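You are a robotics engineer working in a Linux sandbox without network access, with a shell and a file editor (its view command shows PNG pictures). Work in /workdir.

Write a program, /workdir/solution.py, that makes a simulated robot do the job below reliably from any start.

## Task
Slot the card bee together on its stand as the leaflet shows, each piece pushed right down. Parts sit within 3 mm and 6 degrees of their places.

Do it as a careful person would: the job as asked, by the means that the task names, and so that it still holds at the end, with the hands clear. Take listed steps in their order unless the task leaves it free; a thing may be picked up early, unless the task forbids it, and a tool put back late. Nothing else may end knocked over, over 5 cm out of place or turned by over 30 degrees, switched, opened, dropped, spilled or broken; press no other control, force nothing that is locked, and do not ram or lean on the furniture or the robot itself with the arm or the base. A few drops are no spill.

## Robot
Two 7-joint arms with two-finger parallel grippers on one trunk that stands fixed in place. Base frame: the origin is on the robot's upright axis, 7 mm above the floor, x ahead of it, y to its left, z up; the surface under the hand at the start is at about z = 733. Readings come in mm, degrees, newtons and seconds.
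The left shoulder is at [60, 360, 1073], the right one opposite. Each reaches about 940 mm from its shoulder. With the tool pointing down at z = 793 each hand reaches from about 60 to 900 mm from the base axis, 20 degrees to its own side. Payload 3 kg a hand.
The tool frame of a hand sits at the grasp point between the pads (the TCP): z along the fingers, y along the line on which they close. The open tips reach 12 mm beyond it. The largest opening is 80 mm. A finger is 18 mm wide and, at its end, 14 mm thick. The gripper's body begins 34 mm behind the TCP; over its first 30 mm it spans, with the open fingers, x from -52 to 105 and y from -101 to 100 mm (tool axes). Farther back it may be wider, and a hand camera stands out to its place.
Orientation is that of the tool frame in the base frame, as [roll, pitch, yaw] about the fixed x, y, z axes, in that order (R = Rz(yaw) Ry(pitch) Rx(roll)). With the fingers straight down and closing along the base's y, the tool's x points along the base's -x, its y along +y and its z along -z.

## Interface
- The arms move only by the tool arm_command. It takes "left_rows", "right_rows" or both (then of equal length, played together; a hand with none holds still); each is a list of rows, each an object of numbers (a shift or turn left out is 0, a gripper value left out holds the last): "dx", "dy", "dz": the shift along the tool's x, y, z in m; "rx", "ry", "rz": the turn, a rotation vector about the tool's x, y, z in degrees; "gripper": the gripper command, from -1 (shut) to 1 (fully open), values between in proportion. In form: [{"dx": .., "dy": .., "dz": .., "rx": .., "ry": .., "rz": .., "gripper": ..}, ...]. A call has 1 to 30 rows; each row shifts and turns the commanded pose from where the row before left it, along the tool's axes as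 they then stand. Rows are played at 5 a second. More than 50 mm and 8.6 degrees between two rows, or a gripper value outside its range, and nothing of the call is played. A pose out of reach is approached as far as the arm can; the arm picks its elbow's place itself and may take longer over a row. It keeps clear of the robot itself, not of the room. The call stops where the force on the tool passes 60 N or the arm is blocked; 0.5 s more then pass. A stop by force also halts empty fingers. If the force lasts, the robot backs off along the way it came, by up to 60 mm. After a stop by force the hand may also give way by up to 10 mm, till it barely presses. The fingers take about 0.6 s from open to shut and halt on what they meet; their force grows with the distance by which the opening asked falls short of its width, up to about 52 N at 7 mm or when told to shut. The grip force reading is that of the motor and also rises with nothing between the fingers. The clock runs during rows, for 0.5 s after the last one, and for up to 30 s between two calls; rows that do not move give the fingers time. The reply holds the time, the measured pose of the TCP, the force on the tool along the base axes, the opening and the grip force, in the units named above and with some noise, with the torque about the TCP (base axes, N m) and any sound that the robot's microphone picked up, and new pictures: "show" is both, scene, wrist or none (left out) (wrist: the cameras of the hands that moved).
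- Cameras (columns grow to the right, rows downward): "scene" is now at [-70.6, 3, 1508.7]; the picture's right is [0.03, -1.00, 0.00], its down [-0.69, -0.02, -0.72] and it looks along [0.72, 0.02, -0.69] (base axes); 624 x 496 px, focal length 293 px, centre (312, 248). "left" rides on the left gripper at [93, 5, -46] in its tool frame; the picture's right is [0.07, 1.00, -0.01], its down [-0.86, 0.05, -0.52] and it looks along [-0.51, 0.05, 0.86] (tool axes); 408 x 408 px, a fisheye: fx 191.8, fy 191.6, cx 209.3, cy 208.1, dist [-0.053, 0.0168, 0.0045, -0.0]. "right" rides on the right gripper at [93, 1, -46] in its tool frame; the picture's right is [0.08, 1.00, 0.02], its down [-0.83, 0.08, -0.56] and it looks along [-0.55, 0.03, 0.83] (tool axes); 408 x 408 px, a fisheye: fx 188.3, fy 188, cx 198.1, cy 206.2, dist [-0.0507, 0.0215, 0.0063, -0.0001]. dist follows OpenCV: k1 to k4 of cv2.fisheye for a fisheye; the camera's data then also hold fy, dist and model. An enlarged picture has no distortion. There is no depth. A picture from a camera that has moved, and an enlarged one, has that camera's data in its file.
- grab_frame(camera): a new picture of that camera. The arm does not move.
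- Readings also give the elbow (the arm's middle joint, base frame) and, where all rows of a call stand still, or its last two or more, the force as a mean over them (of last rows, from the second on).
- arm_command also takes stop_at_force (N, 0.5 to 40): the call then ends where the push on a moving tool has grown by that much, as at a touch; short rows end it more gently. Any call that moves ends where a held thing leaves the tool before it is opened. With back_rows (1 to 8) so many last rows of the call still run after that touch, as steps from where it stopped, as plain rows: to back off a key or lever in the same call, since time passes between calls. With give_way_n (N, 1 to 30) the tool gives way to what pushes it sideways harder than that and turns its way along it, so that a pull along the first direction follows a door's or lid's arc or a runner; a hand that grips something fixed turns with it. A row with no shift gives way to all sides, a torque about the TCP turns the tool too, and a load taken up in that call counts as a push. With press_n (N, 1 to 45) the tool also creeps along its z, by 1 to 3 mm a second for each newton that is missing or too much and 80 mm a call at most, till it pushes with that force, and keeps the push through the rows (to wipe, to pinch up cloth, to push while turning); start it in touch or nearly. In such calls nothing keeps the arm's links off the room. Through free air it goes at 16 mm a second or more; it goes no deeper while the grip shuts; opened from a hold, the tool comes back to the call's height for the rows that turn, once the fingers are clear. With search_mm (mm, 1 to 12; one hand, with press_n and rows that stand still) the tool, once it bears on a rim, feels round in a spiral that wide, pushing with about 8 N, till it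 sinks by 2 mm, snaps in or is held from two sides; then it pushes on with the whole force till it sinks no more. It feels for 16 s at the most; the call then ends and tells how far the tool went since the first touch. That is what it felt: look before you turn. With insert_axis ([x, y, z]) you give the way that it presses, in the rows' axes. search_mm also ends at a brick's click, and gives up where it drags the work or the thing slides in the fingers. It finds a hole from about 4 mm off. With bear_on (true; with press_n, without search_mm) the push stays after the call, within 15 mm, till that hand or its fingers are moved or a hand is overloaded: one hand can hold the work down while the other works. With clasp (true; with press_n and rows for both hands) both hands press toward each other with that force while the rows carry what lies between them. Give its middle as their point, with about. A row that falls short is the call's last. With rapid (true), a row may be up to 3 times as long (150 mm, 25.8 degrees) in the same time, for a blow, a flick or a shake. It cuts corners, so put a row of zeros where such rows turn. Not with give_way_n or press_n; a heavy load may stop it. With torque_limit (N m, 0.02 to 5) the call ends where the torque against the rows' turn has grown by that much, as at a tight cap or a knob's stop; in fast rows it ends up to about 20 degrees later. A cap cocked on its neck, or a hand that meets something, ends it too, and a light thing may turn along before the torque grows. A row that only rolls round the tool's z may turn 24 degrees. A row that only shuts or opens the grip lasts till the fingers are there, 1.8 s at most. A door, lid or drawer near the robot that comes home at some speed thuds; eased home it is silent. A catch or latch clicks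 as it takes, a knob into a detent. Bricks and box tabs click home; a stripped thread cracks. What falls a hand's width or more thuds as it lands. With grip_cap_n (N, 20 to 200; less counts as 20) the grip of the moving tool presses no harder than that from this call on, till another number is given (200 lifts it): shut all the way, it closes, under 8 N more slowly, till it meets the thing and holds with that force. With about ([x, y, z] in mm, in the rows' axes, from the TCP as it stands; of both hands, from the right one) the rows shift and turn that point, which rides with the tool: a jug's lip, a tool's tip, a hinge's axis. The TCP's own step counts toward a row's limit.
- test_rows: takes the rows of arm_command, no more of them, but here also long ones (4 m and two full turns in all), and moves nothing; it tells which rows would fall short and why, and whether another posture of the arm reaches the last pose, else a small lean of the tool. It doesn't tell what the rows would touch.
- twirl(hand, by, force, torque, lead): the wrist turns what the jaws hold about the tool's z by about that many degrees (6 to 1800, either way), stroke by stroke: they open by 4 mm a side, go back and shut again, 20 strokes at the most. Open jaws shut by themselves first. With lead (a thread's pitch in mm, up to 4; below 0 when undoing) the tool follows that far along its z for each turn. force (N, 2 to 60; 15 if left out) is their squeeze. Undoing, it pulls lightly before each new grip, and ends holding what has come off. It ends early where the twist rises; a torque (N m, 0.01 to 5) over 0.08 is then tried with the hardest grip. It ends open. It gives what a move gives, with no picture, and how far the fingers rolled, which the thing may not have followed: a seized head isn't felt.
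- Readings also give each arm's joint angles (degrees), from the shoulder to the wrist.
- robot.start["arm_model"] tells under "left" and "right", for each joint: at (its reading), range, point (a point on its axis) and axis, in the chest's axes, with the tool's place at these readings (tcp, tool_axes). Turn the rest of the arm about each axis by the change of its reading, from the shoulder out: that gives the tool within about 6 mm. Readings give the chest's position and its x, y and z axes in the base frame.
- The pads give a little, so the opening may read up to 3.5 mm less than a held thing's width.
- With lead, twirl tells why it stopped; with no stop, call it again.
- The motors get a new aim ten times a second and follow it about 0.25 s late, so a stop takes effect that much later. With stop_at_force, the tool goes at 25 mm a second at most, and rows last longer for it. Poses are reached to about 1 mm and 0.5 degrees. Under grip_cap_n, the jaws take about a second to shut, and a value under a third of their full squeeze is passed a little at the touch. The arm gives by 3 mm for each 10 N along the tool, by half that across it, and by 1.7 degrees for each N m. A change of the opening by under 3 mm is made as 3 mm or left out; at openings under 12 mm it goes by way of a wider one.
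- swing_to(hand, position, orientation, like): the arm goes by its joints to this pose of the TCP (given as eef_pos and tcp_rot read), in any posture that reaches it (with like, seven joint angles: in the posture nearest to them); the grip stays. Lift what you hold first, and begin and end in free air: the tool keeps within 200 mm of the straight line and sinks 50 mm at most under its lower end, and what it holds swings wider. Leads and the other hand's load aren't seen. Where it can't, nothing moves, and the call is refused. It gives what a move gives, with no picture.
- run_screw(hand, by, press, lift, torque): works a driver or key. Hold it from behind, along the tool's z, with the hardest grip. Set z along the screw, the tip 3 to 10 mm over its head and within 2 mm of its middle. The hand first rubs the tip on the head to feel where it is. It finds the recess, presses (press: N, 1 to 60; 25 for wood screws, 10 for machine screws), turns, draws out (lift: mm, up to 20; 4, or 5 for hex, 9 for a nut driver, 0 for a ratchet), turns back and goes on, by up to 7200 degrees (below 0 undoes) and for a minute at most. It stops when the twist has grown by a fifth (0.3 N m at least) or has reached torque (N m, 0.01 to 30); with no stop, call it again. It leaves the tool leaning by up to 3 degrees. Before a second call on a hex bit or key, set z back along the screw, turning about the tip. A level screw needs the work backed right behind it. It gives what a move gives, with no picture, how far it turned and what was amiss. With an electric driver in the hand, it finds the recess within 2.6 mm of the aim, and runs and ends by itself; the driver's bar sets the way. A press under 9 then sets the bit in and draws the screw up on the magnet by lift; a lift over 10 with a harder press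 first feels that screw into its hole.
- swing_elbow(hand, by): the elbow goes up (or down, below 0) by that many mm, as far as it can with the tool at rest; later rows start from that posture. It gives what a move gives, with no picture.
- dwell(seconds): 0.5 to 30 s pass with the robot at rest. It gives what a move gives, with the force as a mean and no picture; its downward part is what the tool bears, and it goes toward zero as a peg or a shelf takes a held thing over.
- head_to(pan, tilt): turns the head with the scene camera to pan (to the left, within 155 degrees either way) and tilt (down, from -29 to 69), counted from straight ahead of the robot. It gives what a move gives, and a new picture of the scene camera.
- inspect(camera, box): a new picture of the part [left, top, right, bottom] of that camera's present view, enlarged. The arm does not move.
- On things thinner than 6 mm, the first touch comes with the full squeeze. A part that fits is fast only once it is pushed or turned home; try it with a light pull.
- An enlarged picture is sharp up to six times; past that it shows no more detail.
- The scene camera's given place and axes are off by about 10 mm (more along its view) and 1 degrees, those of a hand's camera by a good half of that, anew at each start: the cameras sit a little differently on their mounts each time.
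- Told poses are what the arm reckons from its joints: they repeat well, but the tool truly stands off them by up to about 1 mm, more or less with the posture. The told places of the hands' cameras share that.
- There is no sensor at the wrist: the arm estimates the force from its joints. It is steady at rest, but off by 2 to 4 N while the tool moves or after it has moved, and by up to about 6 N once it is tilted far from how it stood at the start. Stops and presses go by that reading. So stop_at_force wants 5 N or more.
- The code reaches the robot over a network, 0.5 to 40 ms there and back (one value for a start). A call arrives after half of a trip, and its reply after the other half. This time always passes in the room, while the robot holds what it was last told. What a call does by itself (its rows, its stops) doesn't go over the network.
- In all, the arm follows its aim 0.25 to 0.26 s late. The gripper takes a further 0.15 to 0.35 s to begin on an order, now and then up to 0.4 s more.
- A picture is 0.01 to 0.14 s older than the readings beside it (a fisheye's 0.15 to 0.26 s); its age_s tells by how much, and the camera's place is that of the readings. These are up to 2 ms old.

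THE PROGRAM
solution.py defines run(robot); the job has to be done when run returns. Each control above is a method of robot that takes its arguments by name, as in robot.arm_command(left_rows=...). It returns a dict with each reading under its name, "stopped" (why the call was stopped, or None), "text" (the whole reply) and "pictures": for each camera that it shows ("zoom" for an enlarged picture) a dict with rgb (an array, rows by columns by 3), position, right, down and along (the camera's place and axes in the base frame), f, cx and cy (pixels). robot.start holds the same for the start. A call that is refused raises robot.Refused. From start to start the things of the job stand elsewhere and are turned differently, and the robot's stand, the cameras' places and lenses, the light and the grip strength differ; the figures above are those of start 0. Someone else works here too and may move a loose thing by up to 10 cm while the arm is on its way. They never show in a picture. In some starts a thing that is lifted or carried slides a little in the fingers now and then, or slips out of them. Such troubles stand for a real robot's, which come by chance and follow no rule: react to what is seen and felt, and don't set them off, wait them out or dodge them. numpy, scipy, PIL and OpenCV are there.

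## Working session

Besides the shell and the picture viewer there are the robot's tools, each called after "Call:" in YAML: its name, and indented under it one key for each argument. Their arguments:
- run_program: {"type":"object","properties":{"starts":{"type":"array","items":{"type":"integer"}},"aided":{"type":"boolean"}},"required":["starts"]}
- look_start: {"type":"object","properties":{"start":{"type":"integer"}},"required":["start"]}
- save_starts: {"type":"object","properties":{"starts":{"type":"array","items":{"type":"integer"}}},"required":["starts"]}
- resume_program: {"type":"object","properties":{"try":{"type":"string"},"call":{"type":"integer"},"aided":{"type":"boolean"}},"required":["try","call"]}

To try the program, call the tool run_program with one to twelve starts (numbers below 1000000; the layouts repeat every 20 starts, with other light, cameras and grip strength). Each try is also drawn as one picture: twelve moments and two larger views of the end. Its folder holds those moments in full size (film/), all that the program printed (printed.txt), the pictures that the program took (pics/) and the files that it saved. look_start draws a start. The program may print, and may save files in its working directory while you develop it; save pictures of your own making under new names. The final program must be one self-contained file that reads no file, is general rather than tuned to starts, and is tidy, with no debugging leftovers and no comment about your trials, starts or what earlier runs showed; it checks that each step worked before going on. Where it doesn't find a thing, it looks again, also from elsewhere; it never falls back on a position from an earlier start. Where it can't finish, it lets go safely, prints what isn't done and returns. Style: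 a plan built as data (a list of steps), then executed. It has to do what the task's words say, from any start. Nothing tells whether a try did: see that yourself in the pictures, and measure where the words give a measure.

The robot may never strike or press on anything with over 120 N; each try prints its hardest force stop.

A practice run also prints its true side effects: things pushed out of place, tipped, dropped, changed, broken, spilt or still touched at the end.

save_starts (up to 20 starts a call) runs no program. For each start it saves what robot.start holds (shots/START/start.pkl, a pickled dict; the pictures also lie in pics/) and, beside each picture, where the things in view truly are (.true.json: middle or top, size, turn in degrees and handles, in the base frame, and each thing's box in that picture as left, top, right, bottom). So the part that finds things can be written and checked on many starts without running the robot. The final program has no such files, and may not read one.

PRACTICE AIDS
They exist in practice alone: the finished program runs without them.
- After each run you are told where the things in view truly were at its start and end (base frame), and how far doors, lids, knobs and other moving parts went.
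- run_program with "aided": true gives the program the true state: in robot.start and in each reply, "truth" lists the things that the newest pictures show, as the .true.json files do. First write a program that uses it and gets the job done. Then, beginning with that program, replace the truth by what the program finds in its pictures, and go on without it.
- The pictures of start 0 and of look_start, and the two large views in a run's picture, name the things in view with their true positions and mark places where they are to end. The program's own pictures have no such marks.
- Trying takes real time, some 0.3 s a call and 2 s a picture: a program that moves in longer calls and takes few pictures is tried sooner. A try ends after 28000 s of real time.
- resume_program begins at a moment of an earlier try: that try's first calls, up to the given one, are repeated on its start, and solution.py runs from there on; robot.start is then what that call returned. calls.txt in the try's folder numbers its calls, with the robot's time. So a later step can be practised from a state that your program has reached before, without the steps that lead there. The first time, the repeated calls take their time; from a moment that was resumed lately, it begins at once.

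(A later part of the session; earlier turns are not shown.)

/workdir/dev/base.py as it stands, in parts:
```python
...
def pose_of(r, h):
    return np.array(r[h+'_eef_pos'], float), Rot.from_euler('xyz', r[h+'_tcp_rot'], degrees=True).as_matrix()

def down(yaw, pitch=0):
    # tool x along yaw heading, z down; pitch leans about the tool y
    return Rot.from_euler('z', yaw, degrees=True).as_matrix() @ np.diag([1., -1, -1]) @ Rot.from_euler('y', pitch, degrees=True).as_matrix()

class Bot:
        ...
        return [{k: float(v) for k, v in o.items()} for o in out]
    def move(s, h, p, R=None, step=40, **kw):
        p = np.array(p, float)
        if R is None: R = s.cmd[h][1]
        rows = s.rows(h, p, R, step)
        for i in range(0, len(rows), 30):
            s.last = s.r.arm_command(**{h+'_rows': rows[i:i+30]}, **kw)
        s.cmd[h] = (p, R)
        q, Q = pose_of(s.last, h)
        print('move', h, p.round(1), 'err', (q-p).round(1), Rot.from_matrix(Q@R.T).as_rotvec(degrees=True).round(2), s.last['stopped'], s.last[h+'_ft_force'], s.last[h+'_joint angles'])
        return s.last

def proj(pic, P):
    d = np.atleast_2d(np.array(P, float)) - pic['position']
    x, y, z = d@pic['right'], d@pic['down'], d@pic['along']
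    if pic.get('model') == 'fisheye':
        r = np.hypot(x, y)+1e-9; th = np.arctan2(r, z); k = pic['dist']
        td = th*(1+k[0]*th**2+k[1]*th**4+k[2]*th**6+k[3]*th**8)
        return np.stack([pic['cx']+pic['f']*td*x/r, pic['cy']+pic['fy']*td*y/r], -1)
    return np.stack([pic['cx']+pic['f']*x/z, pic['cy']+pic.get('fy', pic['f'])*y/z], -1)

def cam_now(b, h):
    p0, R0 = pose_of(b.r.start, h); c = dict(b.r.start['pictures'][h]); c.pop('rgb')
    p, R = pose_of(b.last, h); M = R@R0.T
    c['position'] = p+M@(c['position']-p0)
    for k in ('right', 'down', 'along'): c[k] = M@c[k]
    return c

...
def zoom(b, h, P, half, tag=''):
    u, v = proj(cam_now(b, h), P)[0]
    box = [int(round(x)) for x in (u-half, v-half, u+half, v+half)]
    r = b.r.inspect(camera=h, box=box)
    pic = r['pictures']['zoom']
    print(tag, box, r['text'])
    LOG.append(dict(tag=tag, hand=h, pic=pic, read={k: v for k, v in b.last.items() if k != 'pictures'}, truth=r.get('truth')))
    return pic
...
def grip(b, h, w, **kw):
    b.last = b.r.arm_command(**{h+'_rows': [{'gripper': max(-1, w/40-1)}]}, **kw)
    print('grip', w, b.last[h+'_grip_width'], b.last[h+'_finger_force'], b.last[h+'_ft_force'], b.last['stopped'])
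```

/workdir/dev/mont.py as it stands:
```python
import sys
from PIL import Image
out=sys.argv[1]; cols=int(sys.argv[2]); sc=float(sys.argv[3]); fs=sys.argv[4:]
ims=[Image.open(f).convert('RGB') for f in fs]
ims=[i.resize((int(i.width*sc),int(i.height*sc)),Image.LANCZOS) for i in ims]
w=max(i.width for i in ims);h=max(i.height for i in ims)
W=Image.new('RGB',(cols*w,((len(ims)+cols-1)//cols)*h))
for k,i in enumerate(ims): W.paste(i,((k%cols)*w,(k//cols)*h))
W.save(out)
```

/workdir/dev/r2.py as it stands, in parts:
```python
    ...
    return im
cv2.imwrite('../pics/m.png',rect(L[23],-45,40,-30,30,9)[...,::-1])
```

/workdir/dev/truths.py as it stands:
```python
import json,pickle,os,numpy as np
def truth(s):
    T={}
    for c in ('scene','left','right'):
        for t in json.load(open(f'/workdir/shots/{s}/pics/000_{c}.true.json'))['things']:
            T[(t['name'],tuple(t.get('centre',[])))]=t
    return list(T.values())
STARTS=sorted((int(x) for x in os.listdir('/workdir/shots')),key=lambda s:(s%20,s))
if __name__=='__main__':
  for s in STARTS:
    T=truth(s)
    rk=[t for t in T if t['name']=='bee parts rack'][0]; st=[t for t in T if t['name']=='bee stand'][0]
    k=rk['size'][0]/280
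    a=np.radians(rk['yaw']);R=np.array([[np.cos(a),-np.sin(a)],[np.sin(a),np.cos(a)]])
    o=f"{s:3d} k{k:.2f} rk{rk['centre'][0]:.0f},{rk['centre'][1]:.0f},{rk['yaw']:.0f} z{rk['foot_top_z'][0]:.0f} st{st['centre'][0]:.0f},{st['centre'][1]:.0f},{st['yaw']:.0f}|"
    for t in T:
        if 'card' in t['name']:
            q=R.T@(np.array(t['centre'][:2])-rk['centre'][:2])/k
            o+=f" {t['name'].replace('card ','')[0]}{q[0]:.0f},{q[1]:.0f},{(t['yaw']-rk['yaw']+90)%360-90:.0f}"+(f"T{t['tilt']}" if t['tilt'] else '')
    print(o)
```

```bash
cd /workdir && grep -v "times;" runs/008_start13/printed.txt | sed -E 's/\[[-0-9.]+(, [-0-9.]+){6}\]//' | cut -c1-330 | head -62 | grep -v "^grip 13"; python3 dev/mont.py pics/m.png 4 0.8 $(ls runs/008_start13/pics/*zoom.png | head -12)
```

```text
move right [ 533.6 -341.9  953.9] err [ 0.2  0.2 -0. ] [ 0.   -0.19 -0.01] None [0.6, 0.9, -2.1] 
===== card bee body
move left [686.4 140.2 902. ] err [0.7 0.3 0.6] [-0.1  -0.02 -0.3 ] None [-0.9, -0.1, 0.7] 
move left [686.4 140.2 818.2] err [ 0.  -0.3  0.8] [-0.1  -0.02  0.2 ] None [-0.3, -1.2, 0.5] 
grip 0 1.9 47.0 [0.1, -1.1, 0.8] None
move left [686.4 140.2 992. ] err [-0.4 -0.1  1. ] [-0.12  0.08 -0.2 ] None [0.3, -0.2, -0.5] 
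move left [ 629. -161.  992.] err [-0.3 -0.3  0.5] [-0.05 -0.22  0.  ] None [0.0, -1.4, 0.9] 
move left [ 629.  -161.   845.7] err [-0.1 -0.2  0.1] [ 0.05 -0.19  0.  ] None [0.3, -0.5, -0.7] 
move left [ 629. -161.  819.] err [ 0.7 -1.   5.6] [-0.02 -0.32  0.  ] None [-0.5, 1.0, 8.6] 
['clock: 19.5', 'left_eef_pos: [629.7, -162.0, 824.6]', 'left_tcp_rot: [179.7, 0.1, 104.0]', 'left_ft_force: [-0.5, 1.0, 8.6]', 'left_moment: [0.11, 0.22, -0.01]', 'left_grip_width: 1.9', 'left_finger_force: 46.7', 'left_joint angles: ', 'left_elbow: [309.0, 168.0, 1160.0]', "left joints allow a turn about the tool's z of: [190.
lack [ 0.7       -1.         2.5961165]
grip 8 7.8 0.1 [0.7, -0.5, 0.3] None
move left [ 629.8 -162.   932. ] err [-1.3  0.8 -5.4] [0. 0. 0.] None [-0.8, -0.1, -1.6] 
[('bee stand', array([ 0.,  0., 16.]), -76.0, 0), ('card bee body', array([-1.3, -0.8, 58.5]), -76.0, 1)]
===== large black card disc
move left [529.6 131.5 902. ] err [-0.3  1.5 -5.3] [0.09 0.03 0.1 ] None [-0.5, -1.8, -0.9] 
move left [529.6 131.5 800.1] err [-1.2  1.2 -4.9] [0.06 0.13 0.1 ] None [0.4, -1.2, 1.0] 
grip 0 2.7 47.0 [0.9, -1.5, 1.1] None
move left [529.6 131.5 992. ] err [-0.1  1.1 -4.6] [ 0.06  0.13 -0.  ] None [0.2, -0.4, -1.2] 
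move left [ 619.  -175.1  992. ] err [ 0.1  1.4 -4.1] [-0.12  0.07  0.1 ] None [-0.1, 0.0, 0.0] 
move left [ 619.  -175.1  891.7] err [-1.1  1.2 -5. ] [-0.12  0.07  0.1 ] None [0.3, -1.0, -0.1] 
move left [ 619.  -175.1  827.5] err [-0.5  0.4 -0.4] [-0.17 -0.15  0.1 ] None [-0.3, -0.8, 6.7] 
['clock: 45.5', 'left_eef_pos: [618.5, -174.7, 827.1]', 'left_tcp_rot: [-179.8, 0.1, -165.9]', 'left_ft_force: [-0.3, -0.8, 6.7]', 'left_moment: [0.18, 0.06, 0.09]', 'left_grip_width: 2.7', 'left_finger_force: 46.7', 'left_joint angles: ', 'left_elbow: [292.9, 150.0, 1162.9]', "left joints allow a turn about the tool's z of: [28
lack [-0.46186122  0.4257094  -3.36213592]
grip 8 7.6 0.1 [-0.1, -0.8, 0.8] None
move left [ 618.3 -174.4  932. ] err [-0.8  0.7 -3.9] [-0.02  0.51 -0.  ] None [-0.6, -0.4, 0.0] 
[('bee stand', array([-0.8,  1.3, 16. ]), -76.0, 0), ('large black card disc', array([11.1,  0.5, 77.7]), 104.0, 0)]
===== yellow card disc
move left [537.5  98.6 902. ] err [ 0.   1.  -2.1] [ 0.21  0.23 -0.1 ] None [1.0, -2.2, -0.1] 
move left [537.5  98.6 795. ] err [-0.1  0.8 -1.8] [ 0.3   0.28 -0.1 ] None [0.6, -1.4, 0.6] 
grip 0 0.0 36.4 [1.1, -1.2, 0.3] None
move left [537.5  98.6 992. ] err [ 0.9  0.4 -1.2] [ 0.21  0.23 -0.1 ] None [1.1, -0.8, -0.4] 
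move left [ 613.5 -153.2  992. ] err [-0.2 -0.4 -3.6] [ 0.29  0.48 -0.  ] None [-0.7, -0.8, -1.1] 
move left [ 613.5 -153.2  885.2] err [-0.3  0.2 -3.4] [ 0.19  0.46 -0.  ] None [0.7, -1.2, 1.2] 
move left [ 613.5 -153.2  825.6] err [-1.   0.2 -4.3] [ 0.19  0.46 -0.  ] None [0.5, -1.1, 0.4] 
['clock: 67.9', 'left_eef_pos: [612.5, -153.0, 821.3]', 'left_tcp_rot: [179.7, -0.4, -166.0]', 'left_ft_force: [0.5, -1.1, 0.4]', 'left_moment: [0.19, 0.22, 0.2]', 'left_grip_width: 0.0', 'left_finger_force: 36.0', 'left_joint angles: ', 'left_elbow: [292.9, 160.0, 1183.8]', "left joints allow a turn about the tool's z of: [290.
lack [-1.00523066  0.24035959 -7.28252427]
grip 8 8.1 0.1 [0.2, -0.7, 0.4] None
move left [ 612.6 -153.   932. ] err [-0.7  0.4  0.4] [0. 0. 0.] None [-0.4, -1.2, -0.3] 
[('bee stand', array([-0.8,  1.3, 16. ]), -76.0, 0), ('yellow card disc', array([-322.6,  -18.3,   20.2]), 110.0, 71), ('yellow card disc', array([-183.7,   -2.4,   39.4]), 104.0, 0)]
===== yellow card disc
move left [572.2   1.  902. ] err [-0.1  0.4  0.1] [-0.22  0.05 -0.2 ] None [0.0, -1.2, 0.2] 
move left [572.2   1.  795. ] err [-0.6  1.2 -0.1] [-0.22  0.05 -0.2 ] None [0.2, -0.7, 0.6] 
grip 0 1.9 46.7 [0.4, -0.7, 0.7] None
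move left [572.2   1.  992. ] err [0.2 1.5 1.3] [-0.22  0.05 -0.2 ] None [-0.1, -1.1, -1.3] 
move left [ 624.4 -197.   992. ] err [-22.   81.7  -0.2] [ 0.22  0.36 -0.5 ] stopped in row 4 (left hand): the held thing left the tool; the commanded pose is now the measured one [-0.3, 0.0, -0.2] 
move left [ 624.4 -197.   885.2] err [-22.3  82.5   0.6] [ 0.05  0.22 -0.6 ] None [0.9, -1.0, 0.5] 
move left [ 624.4 -197.   825.6] err [-22.5  82.3  -0.7] [ 0.05  0.22 -0.6 ] None [-0.2, -0.1, 0.5] 
['clock: 89.2', 'left_eef_pos: [601.9, -114.7, 824.9]', 'left_tcp_rot: [179.9, -0.2, -166.6]', 'left_ft_force: [-0.2, -0.1, 0.5]', 'left_moment: [0.09, 0.11, -0.03]', 'left_grip_width: 0.0', 'left_finger_force: 36.2', 'left_joint angles: ', 'left_elbow: [288.0, 180.1, 1222.0]', "left joints allow a turn about the tool's z of: [2
lack [-22.51849178  82.31105922  -3.68252427]
grip 8 8.1 0.0 [-0.2, 0.0, 0.4] None
move left [ 601.9 -114.7  932. ] err [ 0.6 -0.3  0.9] [-0.  -0.   0.1] None [-0.1, -0.8, 0.3] 
[('bee stand', array([-0.8,  1.3, 16. ]), -76.0, 0), ('yellow card disc', array([-322.6,  -18.3,   20.2]), 110.0, 71), ('yellow card disc', array([-121.5,  -25.6,    8.5]), 110.0, 79)]
===== small black card disc
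move left [515.6 171.5 902. ] err [-0.3  0.6  1.5] [0.25 0.2  0.1 ] None [0.1, -1.6, -0.8] 
move left [515.6 171.5 785.6] err [-0.1  0.   1.6] [0.15 0.16 0.1 ] None [-0.2, -0.3, 0.9] 
grip 0 1.9 46.5 [-0.3, 0.3, 0.8] None
```

View /workdir/pics/m.png

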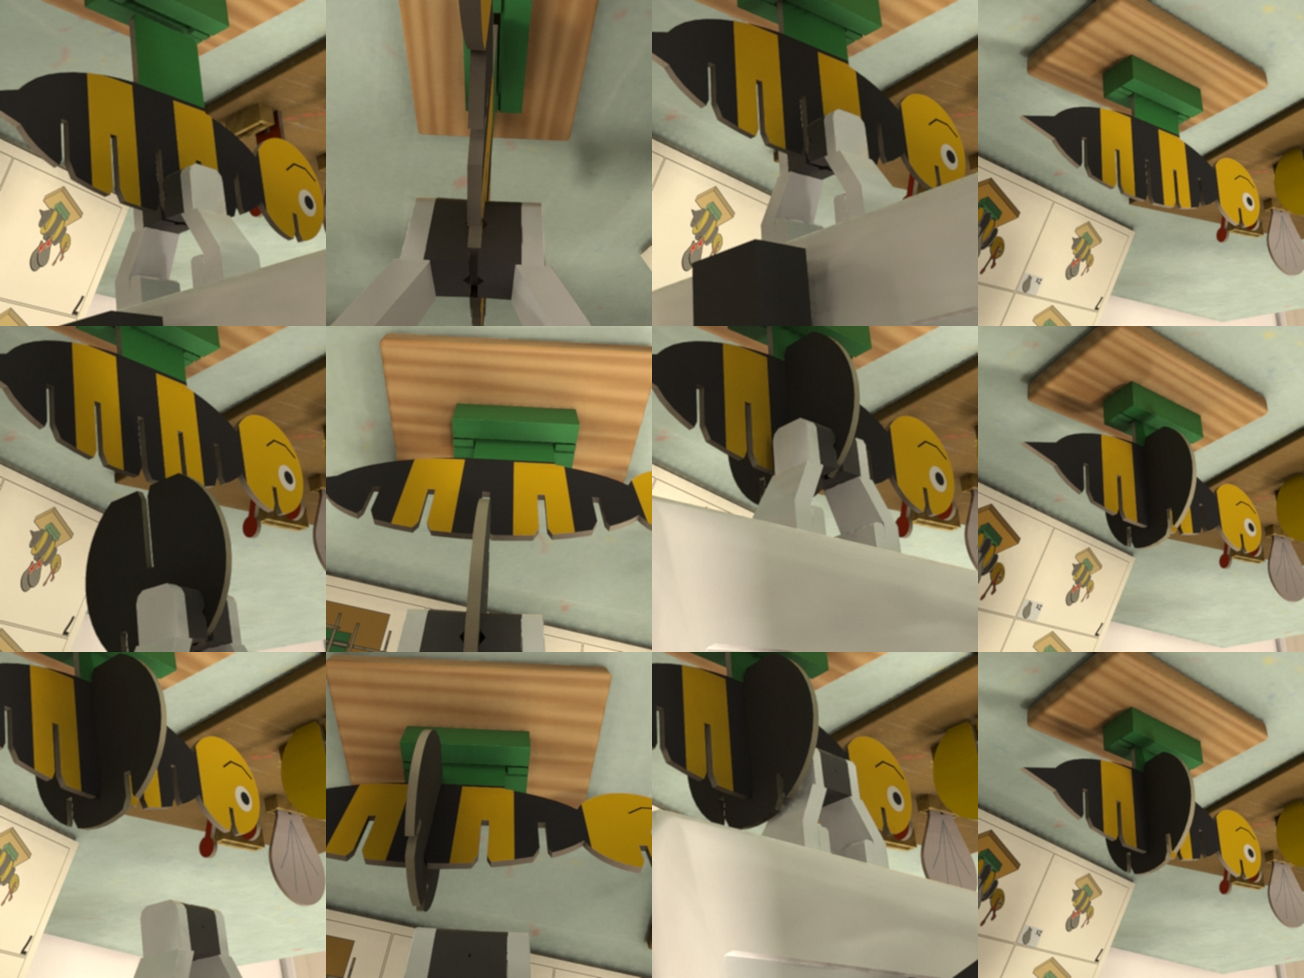

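```bash
cd /workdir/dev && grep -n "left the tool" ../runs/008_start13/printed.txt | cut -c1-100; cat > top.py <<'E'
from base import *
from truths import truth
out=[]
for s in range(20):
    d=pickle.load(open(f'../shots/{s}/start.pkl','rb')); T=truth(s)
    z=[t for t in T if t['name']=='bee stand'][0]['foot_top_z'][0]
    xs=np.arange(1200,0,-5.); ys=np.arange(1100,-1100,-5.)
    Y,X=np.meshgrid(ys,xs)
    uv=proj(d['pictures']['scene'],np.stack([X.ravel(),Y.ravel(),0*X.ravel()+z],-1)).reshape(*X.shape,2).astype(np.float32)
    im=cv2.remap(d['pictures']['scene']['rgb'],uv[...,0],uv[...,1],cv2.INTER_LINEAR)
    for x in (200,300,400): im[int((1200-x)/5),::3]=(255,0,0)
    for y in (-500,0,500): im[::3,int((1100-y)/5)]=(255,0,0)
    cv2.putText(im,str(s),(5,20),0,0.7,(0,0,255),2)
    out.append(im)
cv2.imwrite('../pics/m.png',np.vstack([np.hstack(out[i:i+4]) for i in range(0,20,4)])[...,::-1])
E
python3 top.py
```

```text
62:move left [ 624.4 -197.   992. ] err [-22.   81.7  -0.2] [ 0.22  0.36 -0.5 ] stopped in row 4 (le
```

View /workdir/pics/m.png

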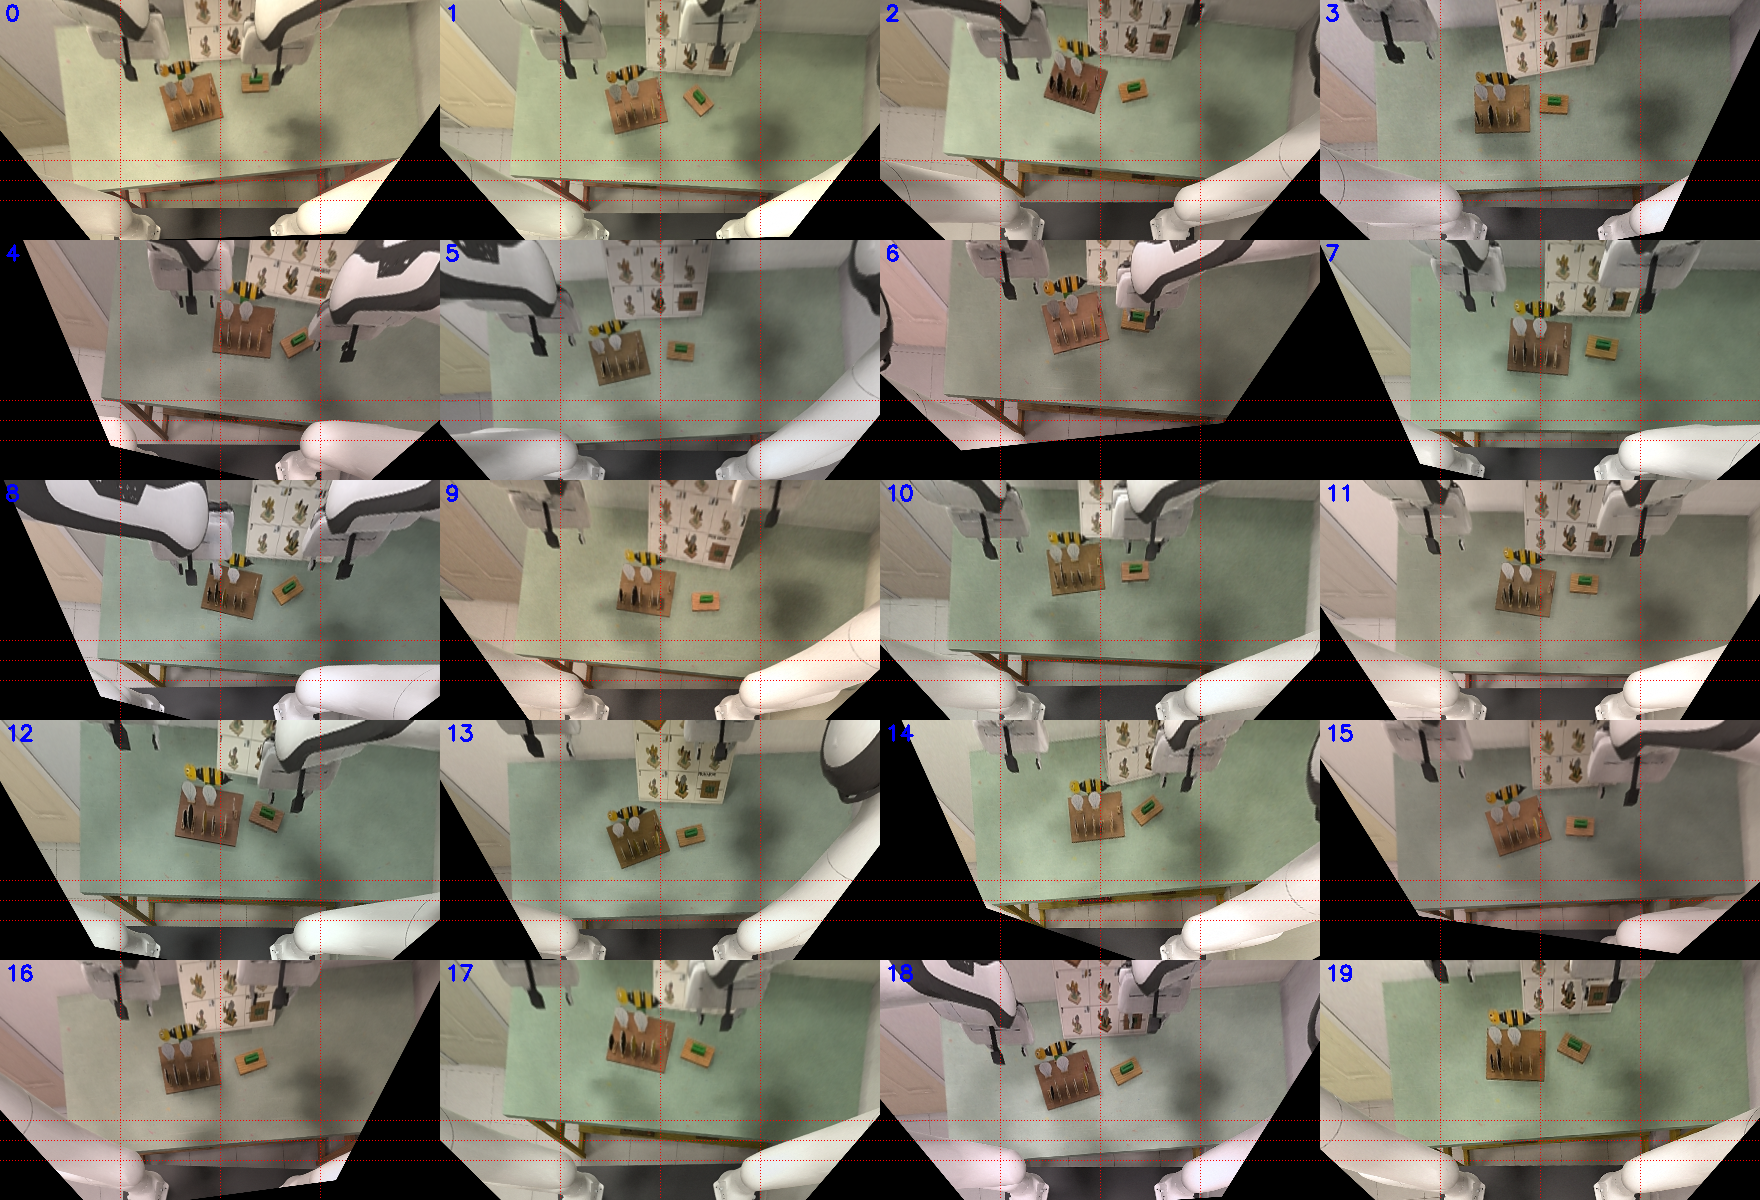

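```bash
cd /workdir/dev && python3 -c "
import pickle
L=pickle.load(open('../runs/008_start13/log.pkl','rb'))
for e in L[:14]:
    print(e['read']['clock'],[(t['name'][:8],t['centre'],t['tilt']) for t in e['truth'] if 'disc' in t['name'] or 'rack' in t['name']])
"; ls ../runs/008_start13/film; python3 - <<'E'
from PIL import Image
import glob
fs=sorted(glob.glob('/workdir/runs/008_start13/film/*'))[:6]
W=Image.new('RGB',(1500,800))
for i,f in enumerate(fs):
    im=Image.open(f); w,h=im.size
    W.paste(im.crop((int(w*.32),int(h*.38),int(w*.52),int(h*.58))).resize((500,400),Image.LANCZOS),((i%3)*500,(i//3)*400))
W.save('/workdir/pics/m.png')
E
```

```text
17.1 [('small bl', [528.0, 176.0, 763.0], 0), ('yellow c', [549.0, 105.0, 769.0], 0), ('large bl', [542.0, 136.0, 773.0], 0), ('yellow c', [585.0, 4.0, 769.0], 0), ('small bl', [565.0, 66.0, 763.0], 0), ('bee part', [616.0, 103.0, 743.0], 0)]
17.1 [('small bl', [528.0, 176.0, 763.0], 0), ('yellow c', [549.0, 105.0, 769.0], 0), ('large bl', [542.0, 136.0, 773.0], 0), ('yellow c', [585.0, 4.0, 769.0], 0), ('small bl', [565.0, 66.0, 763.0], 0), ('bee part', [616.0, 103.0, 743.0], 0)]
19.5 [('small bl', [528.0, 176.0, 763.0], 0), ('yellow c', [549.0, 105.0, 769.0], 0), ('large bl', [542.0, 136.0, 773.0], 0), ('yellow c', [585.0, 4.0, 769.0], 0), ('small bl', [565.0, 66.0, 763.0], 0), ('bee part', [616.0, 103.0, 743.0], 0)]
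23.8 [('small bl', [528.0, 176.0, 763.0], 0), ('yellow c', [549.0, 105.0, 769.0], 0), ('large bl', [542.0, 136.0, 773.0], 0), ('yellow c', [585.0, 4.0, 769.0], 0), ('small bl', [565.0, 66.0, 763.0], 0), ('bee part', [616.0, 103.0, 743.0], 0)]
40.5 [('small bl', [527.0, 179.0, 763.0], 5), ('yellow c', [539.0, 129.0, 751.0], 71), ('large bl', [632.0, -170.0, 865.0], 0), ('yellow c', [585.0, 6.0, 769.0], 0), ('small bl', [572.0, 46.0, 749.0], 110), ('bee part', [616.0, 105.0, 743.0], 0)]
40.5 [('small bl', [527.0, 179.0, 763.0], 5), ('yellow c', [539.0, 129.0, 751.0], 71), ('large bl', [632.0, -170.0, 865.0], 0), ('yellow c', [585.0, 6.0, 769.0], 0), ('small bl', [572.0, 46.0, 749.0], 110), ('bee part', [616.0, 105.0, 743.0], 0)]
45.5 [('small bl', [527.0, 179.0, 763.0], 5), ('yellow c', [539.0, 129.0, 751.0], 71), ('large bl', [633.0, -171.0, 805.0], 0), ('yellow c', [585.0, 6.0, 769.0], 0), ('small bl', [572.0, 46.0, 749.0], 110), ('bee part', [616.0, 105.0, 743.0], 0)]
49.4 [('small bl', [527.0, 179.0, 763.0], 5), ('yellow c', [539.0, 129.0, 751.0], 71), ('large bl', [632.0, -171.0, 805.0], 0), ('yellow c', [585.0, 6.0, 769.0], 0), ('small bl', [572.0, 46.0, 749.0], 110), ('bee part', [616.0, 105.0, 743.0], 0)]
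63.3 [('small bl', [527.0, 179.0, 763.0], 5), ('yellow c', [539.0, 129.0, 751.0], 71), ('large bl', [632.0, -171.0, 805.0], 0), ('yellow c', [585.0, 6.0, 769.0], 0), ('small bl', [572.0, 46.0, 749.0], 110), ('bee part', [616.0, 105.0, 743.0], 0)]
63.3 [('small bl', [527.0, 179.0, 763.0], 5), ('yellow c', [539.0, 129.0, 751.0], 71), ('large bl', [632.0, -171.0, 805.0], 0), ('yellow c', [585.0, 6.0, 769.0], 0), ('small bl', [572.0, 46.0, 749.0], 110), ('bee part', [616.0, 105.0, 743.0], 0)]
67.9 [('small bl', [527.0, 179.0, 763.0], 5), ('yellow c', [539.0, 129.0, 751.0], 71), ('large bl', [632.0, -171.0, 805.0], 0), ('yellow c', [585.0, 6.0, 769.0], 0), ('small bl', [572.0, 46.0, 749.0], 110), ('bee part', [616.0, 105.0, 743.0], 0)]
71.9 [('small bl', [527.0, 179.0, 763.0], 5), ('yellow c', [539.0, 129.0, 751.0], 71), ('large bl', [632.0, -171.0, 805.0], 0), ('yellow c', [585.0, 6.0, 769.0], 0), ('small bl', [572.0, 46.0, 749.0], 110), ('bee part', [616.0, 105.0, 743.0], 0)]
84.6 [('small bl', [527.0, 179.0, 763.0], 5), ('yellow c', [539.0, 129.0, 751.0], 71), ('large bl', [632.0, -171.0, 805.0], 0), ('yellow c', [578.0, -56.0, 740.0], 79), ('small bl', [572.0, 46.0, 749.0], 110), ('bee part', [616.0, 105.0, 743.0], 0)]
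84.6 [('small bl', [527.0, 179.0, 763.0], 5), ('yellow c', [539.0, 129.0, 751.0], 71), ('large bl', [632.0, -171.0, 805.0], 0), ('yellow c', [578.0, -56.0, 740.0], 79), ('small bl', [572.0, 46.0, 749.0], 110), ('bee part', [616.0, 105.0, 743.0], 0)]
00_0s.png
01_13s.png
02_35s.png
03_47s.png
04_68s.png
05_82s.png
06_104s.png
07_118s.png
08_144s.png
09_162s.png
10_192s.png
11_202s.png
```

View /workdir/pics/m.png

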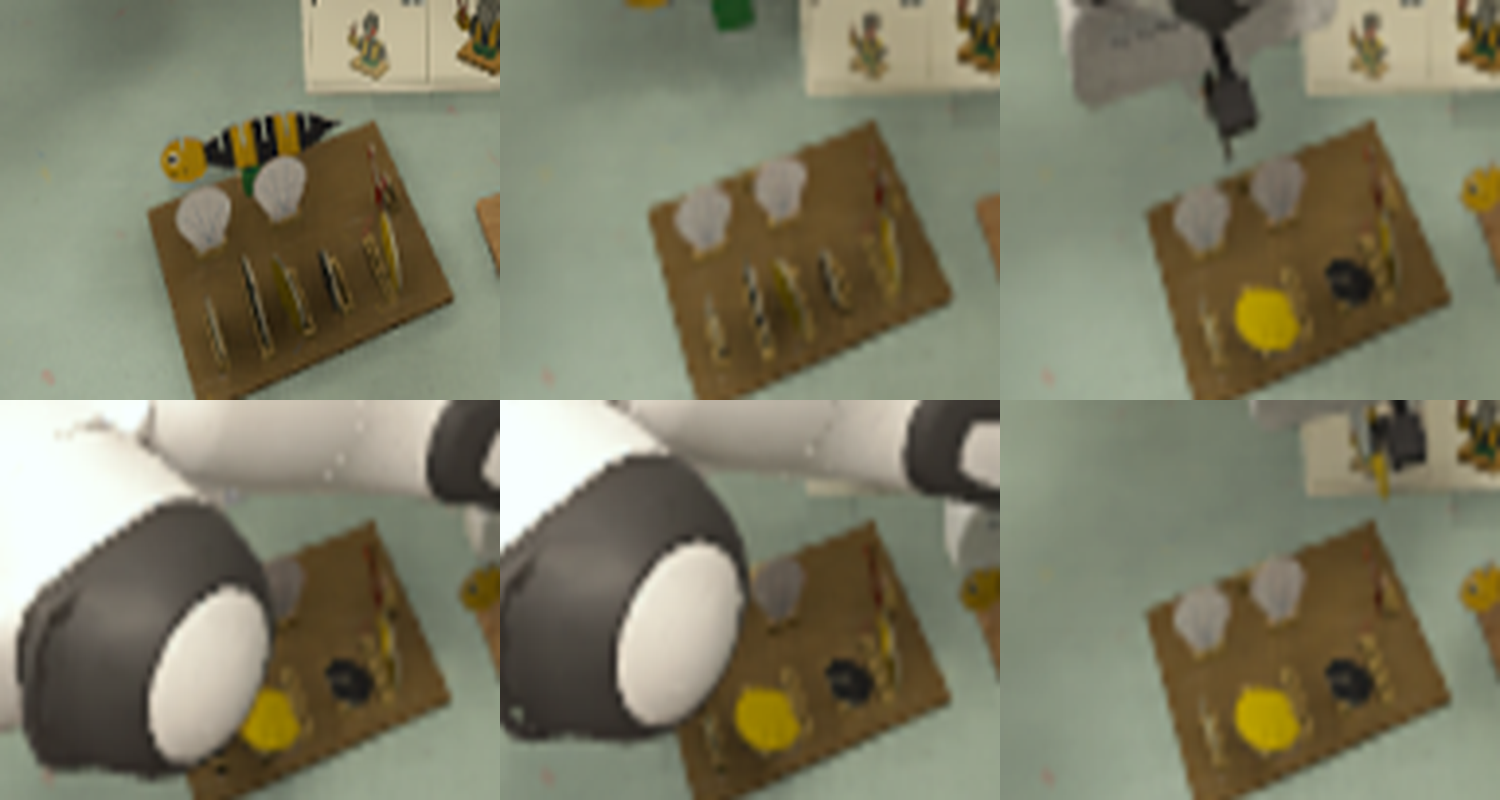

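```bash
cd /workdir && python3 - <<'E'
s=open('dev/base.py').read()
a=s.index("    def move(s"); b=s.index("def proj")
s=s[:a]+'''    def move(s, h, p, R=None, step=40, **kw):
        p = np.array(p, float)
        if R is None: R = s.cmd[h][1]
        rows = s.rows(h, p, R, step)
        for i in range(0, len(rows), 30):
            s.last = s.r.arm_command(**{h+'_rows': rows[i:i+30]}, **kw)
            if s.last['stopped']: break
        q, Q = pose_of(s.last, h)
        s.cmd[h] = (q, Q) if s.last['stopped'] else (p, R)
        log('move', s.last['clock'], h, p.round(1), 'err', (q-p).round(1), Rot.from_matrix(Q@R.T).as_rotvec(degrees=True).round(2), s.last['stopped'], s.last[h+'_ft_force'], s.last[h+'_grip_width'], [l for l in s.last['text'].split('\\n') if not l.startswith(('right', 'left', 'chest', 'head', 'clock'))])
        return s.last
    def settle(s, h, p, R=None, n=3):
        for i in range(n):
            q, Q = pose_of(s.last, h)
            if np.abs(q-p).max() < 0.25: break
            s.move(h, s.cmd[h][0]+p-q)

LOGF = []
def log(*a):
    if not LOGF: LOGF.append(open('log.txt', 'w'))
    print(*a, file=LOGF[0], flush=True)

'''+s[b:]
s=s.replace("print('grip'","log('grip'").replace("print(tag","log(tag")
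open('dev/base.py','w').write(s)
E
cat dev/base.py > solution.py; cat >> solution.py <<'E'

def Rz(a): return Rot.from_euler('z', a, degrees=True).as_matrix()
def say(*a): print(*a); log(*a)
def run(robot):
    b = Bot(robot)
    b.move('left', [400, 480, 1000]); b.move('right', [400, -480, 1000])
    def look(c='scene'):
        T = robot.grab_frame(camera=c)['truth']
        log('TRUTH', [(t['name'], t['centre'], t['yaw'], t['tilt']) for t in T if 'card' in t['name'] or 'bee' in t['name']])
        return T
    T = look()
    g = lambda n: [t for t in T if t['name'] == n]
    rk = g('bee parts rack')[0]; k = sum(rk['size'][:2])/515; z0 = rk['foot_top_z'][0]
    body = g('card bee body')[0]
    h, sg = ('left', 1) if body['centre'][1] > -20 else ('right', -1)
    sh = np.array([60, 360*sg])
    far = np.linalg.norm(body['centre'][:2]-sh)
    if far > 775:
        u = Rz(rk['yaw'])@np.array([-140*sg, -117.5, 0]); L = np.linalg.norm(u); u /= L
        p = np.array([*rk['centre'][:2], z0+8*k+12])+u*(L*k-11)
        d = 0
        while np.linalg.norm(body['centre'][:2]+d*u[:2]-sh) > 770: d += 1
        R = down(np.degrees(np.arctan2(u[1], u[0])))
        grip(b, h, 0)
        b.move(h, p+[0, 0, 150], R); b.move(h, p+[0, 0, 8], R, step=15)
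        b.move(h, p, R, step=1.5)
        r = b.move(h, p, press_n=10)
        r = b.move(h, p+u*d, step=2, press_n=10)
        b.cmd[h] = pose_of(r, h)
        b.move(h, b.cmd[h][0]+[0, 0, 6], step=1); b.move(h, b.cmd[h][0]+[0, 0, 150], step=20)
        b.cmd[h] = pose_of(b.last, h)
        T = look(h); say('drag', (u*d).round(), np.array(g('bee parts rack')[0]['centre'])-rk['centre'], g('bee parts rack')[0]['yaw']-rk['yaw'], [t['tilt'] for t in T])
        b.move(h, [400, 480*sg, 1000], down(180)); T = look()
        rk = g('bee parts rack')[0]
    lo = 45 if sg > 0 else 135
    st = g('bee stand')[0]; S = np.array([*st['centre'][:2], z0]); sy = st['yaw']
    if sg > 0:
        best = None
        for x in range(420, 700, 10):
            for y in range(-300, 100, 10):
                q = Rz(-rk['yaw'])@(np.array([x, y+40, 0])-rk['centre'])
                if np.linalg.norm(np.maximum(np.abs(q[:2])-np.array([140, 117.5])*k, 0)) > 120 and np.hypot(x-60, y-360) < 690:
                    c = np.hypot(x-S[0], y-S[1])
                    if best is None or c < best[0]: best = (c, x, y)
        R = down((sy-135) % 180+135)
        b.move('right', S+[0, 0, 150], R); grip(b, 'right', 50)
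        T = look('right'); st = g('bee stand')[0]
        if np.linalg.norm(st['centre'][:2]-S[:2]) > 3: say('STAND MOVED', st['centre'][:2]-S[:2], st['yaw']-sy)
        S = np.array([*st['centre'][:2], z0]); sy = st['yaw']; R = down((sy-135) % 180+135)
        b.move('right', S+[0, 0, 150], R)
        b.move('right', S+[0, 0, 32*k], step=15); grip(b, 'right', 0)
        b.move('right', S+[0, 0, 32*k+3], step=2)
        r = b.move('right', [best[1], best[2], z0+32*k+3], down(270), step=20)
        if r['stopped']: say('stand', r['stopped'])
        b.move('right', b.cmd['right'][0]-[0, 0, 3], step=2); grip(b, 'right', 80)
        b.move('right', b.cmd['right'][0]+[0, 0, 150])
        b.move('right', [400, -480, 1000], down(180)); T = look()
    T0 = T; st = g('bee stand')[0]
    plan = [('card bee body', 0, (0, 0, 0), 0, -12, 10, 61, 20),
            ('large black card disc', 0, (0, 0, 0), 90, 0, 28.5, 32.68, 62),
            ('yellow card disc', 0, (-24, 0, 0), 90, 14, 17, 29.24, 57),
            ('yellow card disc', 1, (24, 0, 0), 90, 14, 17, 29.24, 57),
            ('small black card disc', 0, (-48, 0, 0), 90, 14, 14, 23.22, 46),
            ('small black card disc', 1, (48, 0, 0), 90, 14, 14, 23.22, 46),
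            ('card feeler piece', 0, (-88, 0, 12), 90, 17, 30, 12, 27),
            ('card wing', 0, (0, 17, 22), 0, 0, 50, 12, 27),
            ('card wing', 1, (0, -17, 22), 0, 0, 50, 12, 27)]
    for n, i, seat, turn, gx, gz, foot, lead in plan:
        log('=====', n)
        T = T0; t = g(n)[i]
        for _ in range(2):
            c = np.array([*t['centre'][:2], z0+(8+foot)*k]); x = gx
            yaw = t['yaw']+(90 if t['size'][0] < 5 else 0)
            if 'body' in n:
                c += Rz(yaw)@np.array([14, 0, 0])*k; x = -gx*sg
            yaw = (yaw-lo) % 180+lo
            p = c+Rz(yaw)@np.array([x*k, 0, gz*k+12])
            b.move(h, [p[0], p[1], z0+200], down(yaw))
            if _ == 0:
                b.move(h, [p[0], p[1], z0+130], down(yaw))
                T = look(h); t2 = min(g(n) or [t], key=lambda u: np.linalg.norm(np.array(u['centre'])-t['centre']))
                if np.linalg.norm(np.array(t2['centre'])-t['centre']) > 3: say('MOVED', n, np.array(t2['centre'])-t['centre'], t2['yaw']-t['yaw'], t2['tilt'])
                t = t2
        if t['tilt'] > 10: continue
        grip(b, h, 12)
        b.move(h, p+[0, 0, 22], step=20); b.settle(h, p+[0, 0, 22])
        b.move(h, b.cmd[h][0]-[0, 0, 22], step=6); b.settle(h, p)
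        grip(b, h, 0, grip_cap_n=60)
        r = b.move(h, [p[0], p[1], z0+240], step=15)
        if r['stopped']: say(n, 'lift', r['stopped'][:60]); continue
        for _ in range(2):
            S = np.array([*st['centre'][:2], z0]); sy = st['yaw']
            B = S+Rz(sy)@np.array([12, 0, 14+61])*k
            yaw = (sy+turn-lo) % 180+lo
            q = B+Rz(sy)@np.array(seat)*k+Rz(yaw)@np.array([x*k, 0, gz*k+12])
            r = b.move(h, [q[0], q[1], z0+240], down(yaw), step=25)
            if r['stopped']: break
            if _ == 0:
                T = look(h); s2 = g('bee stand')[0]
                if np.linalg.norm(np.array(s2['centre'])-st['centre']) > 3: say('MOVED stand', np.array(s2['centre'])-st['centre'], s2['yaw']-st['yaw'])
                st = s2
        if r['stopped']: say(n, 'carry', r['stopped'][:60]); continue
        r = b.move(h, q+[0, 0, lead*k+3], step=20)
        if r['stopped']: say(n, 'lower', r['stopped'][:60]); continue
        b.settle(h, q+[0, 0, lead*k+3])
        r = b.move(h, b.cmd[h][0]-[0, 0, lead*k+6], step=3, stop_at_force=12)
        lack = (pose_of(r, h)[0]-q).round(1)
        grip(b, h, 8)
        b.move(h, [*b.cmd[h][0][:2], z0+200], step=12)
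        say(n[:10], lack[2], r[h+'_ft_force'][2], (r['stopped'] or '')[:50])
    look(h)
E
```

```text
(no output)
```

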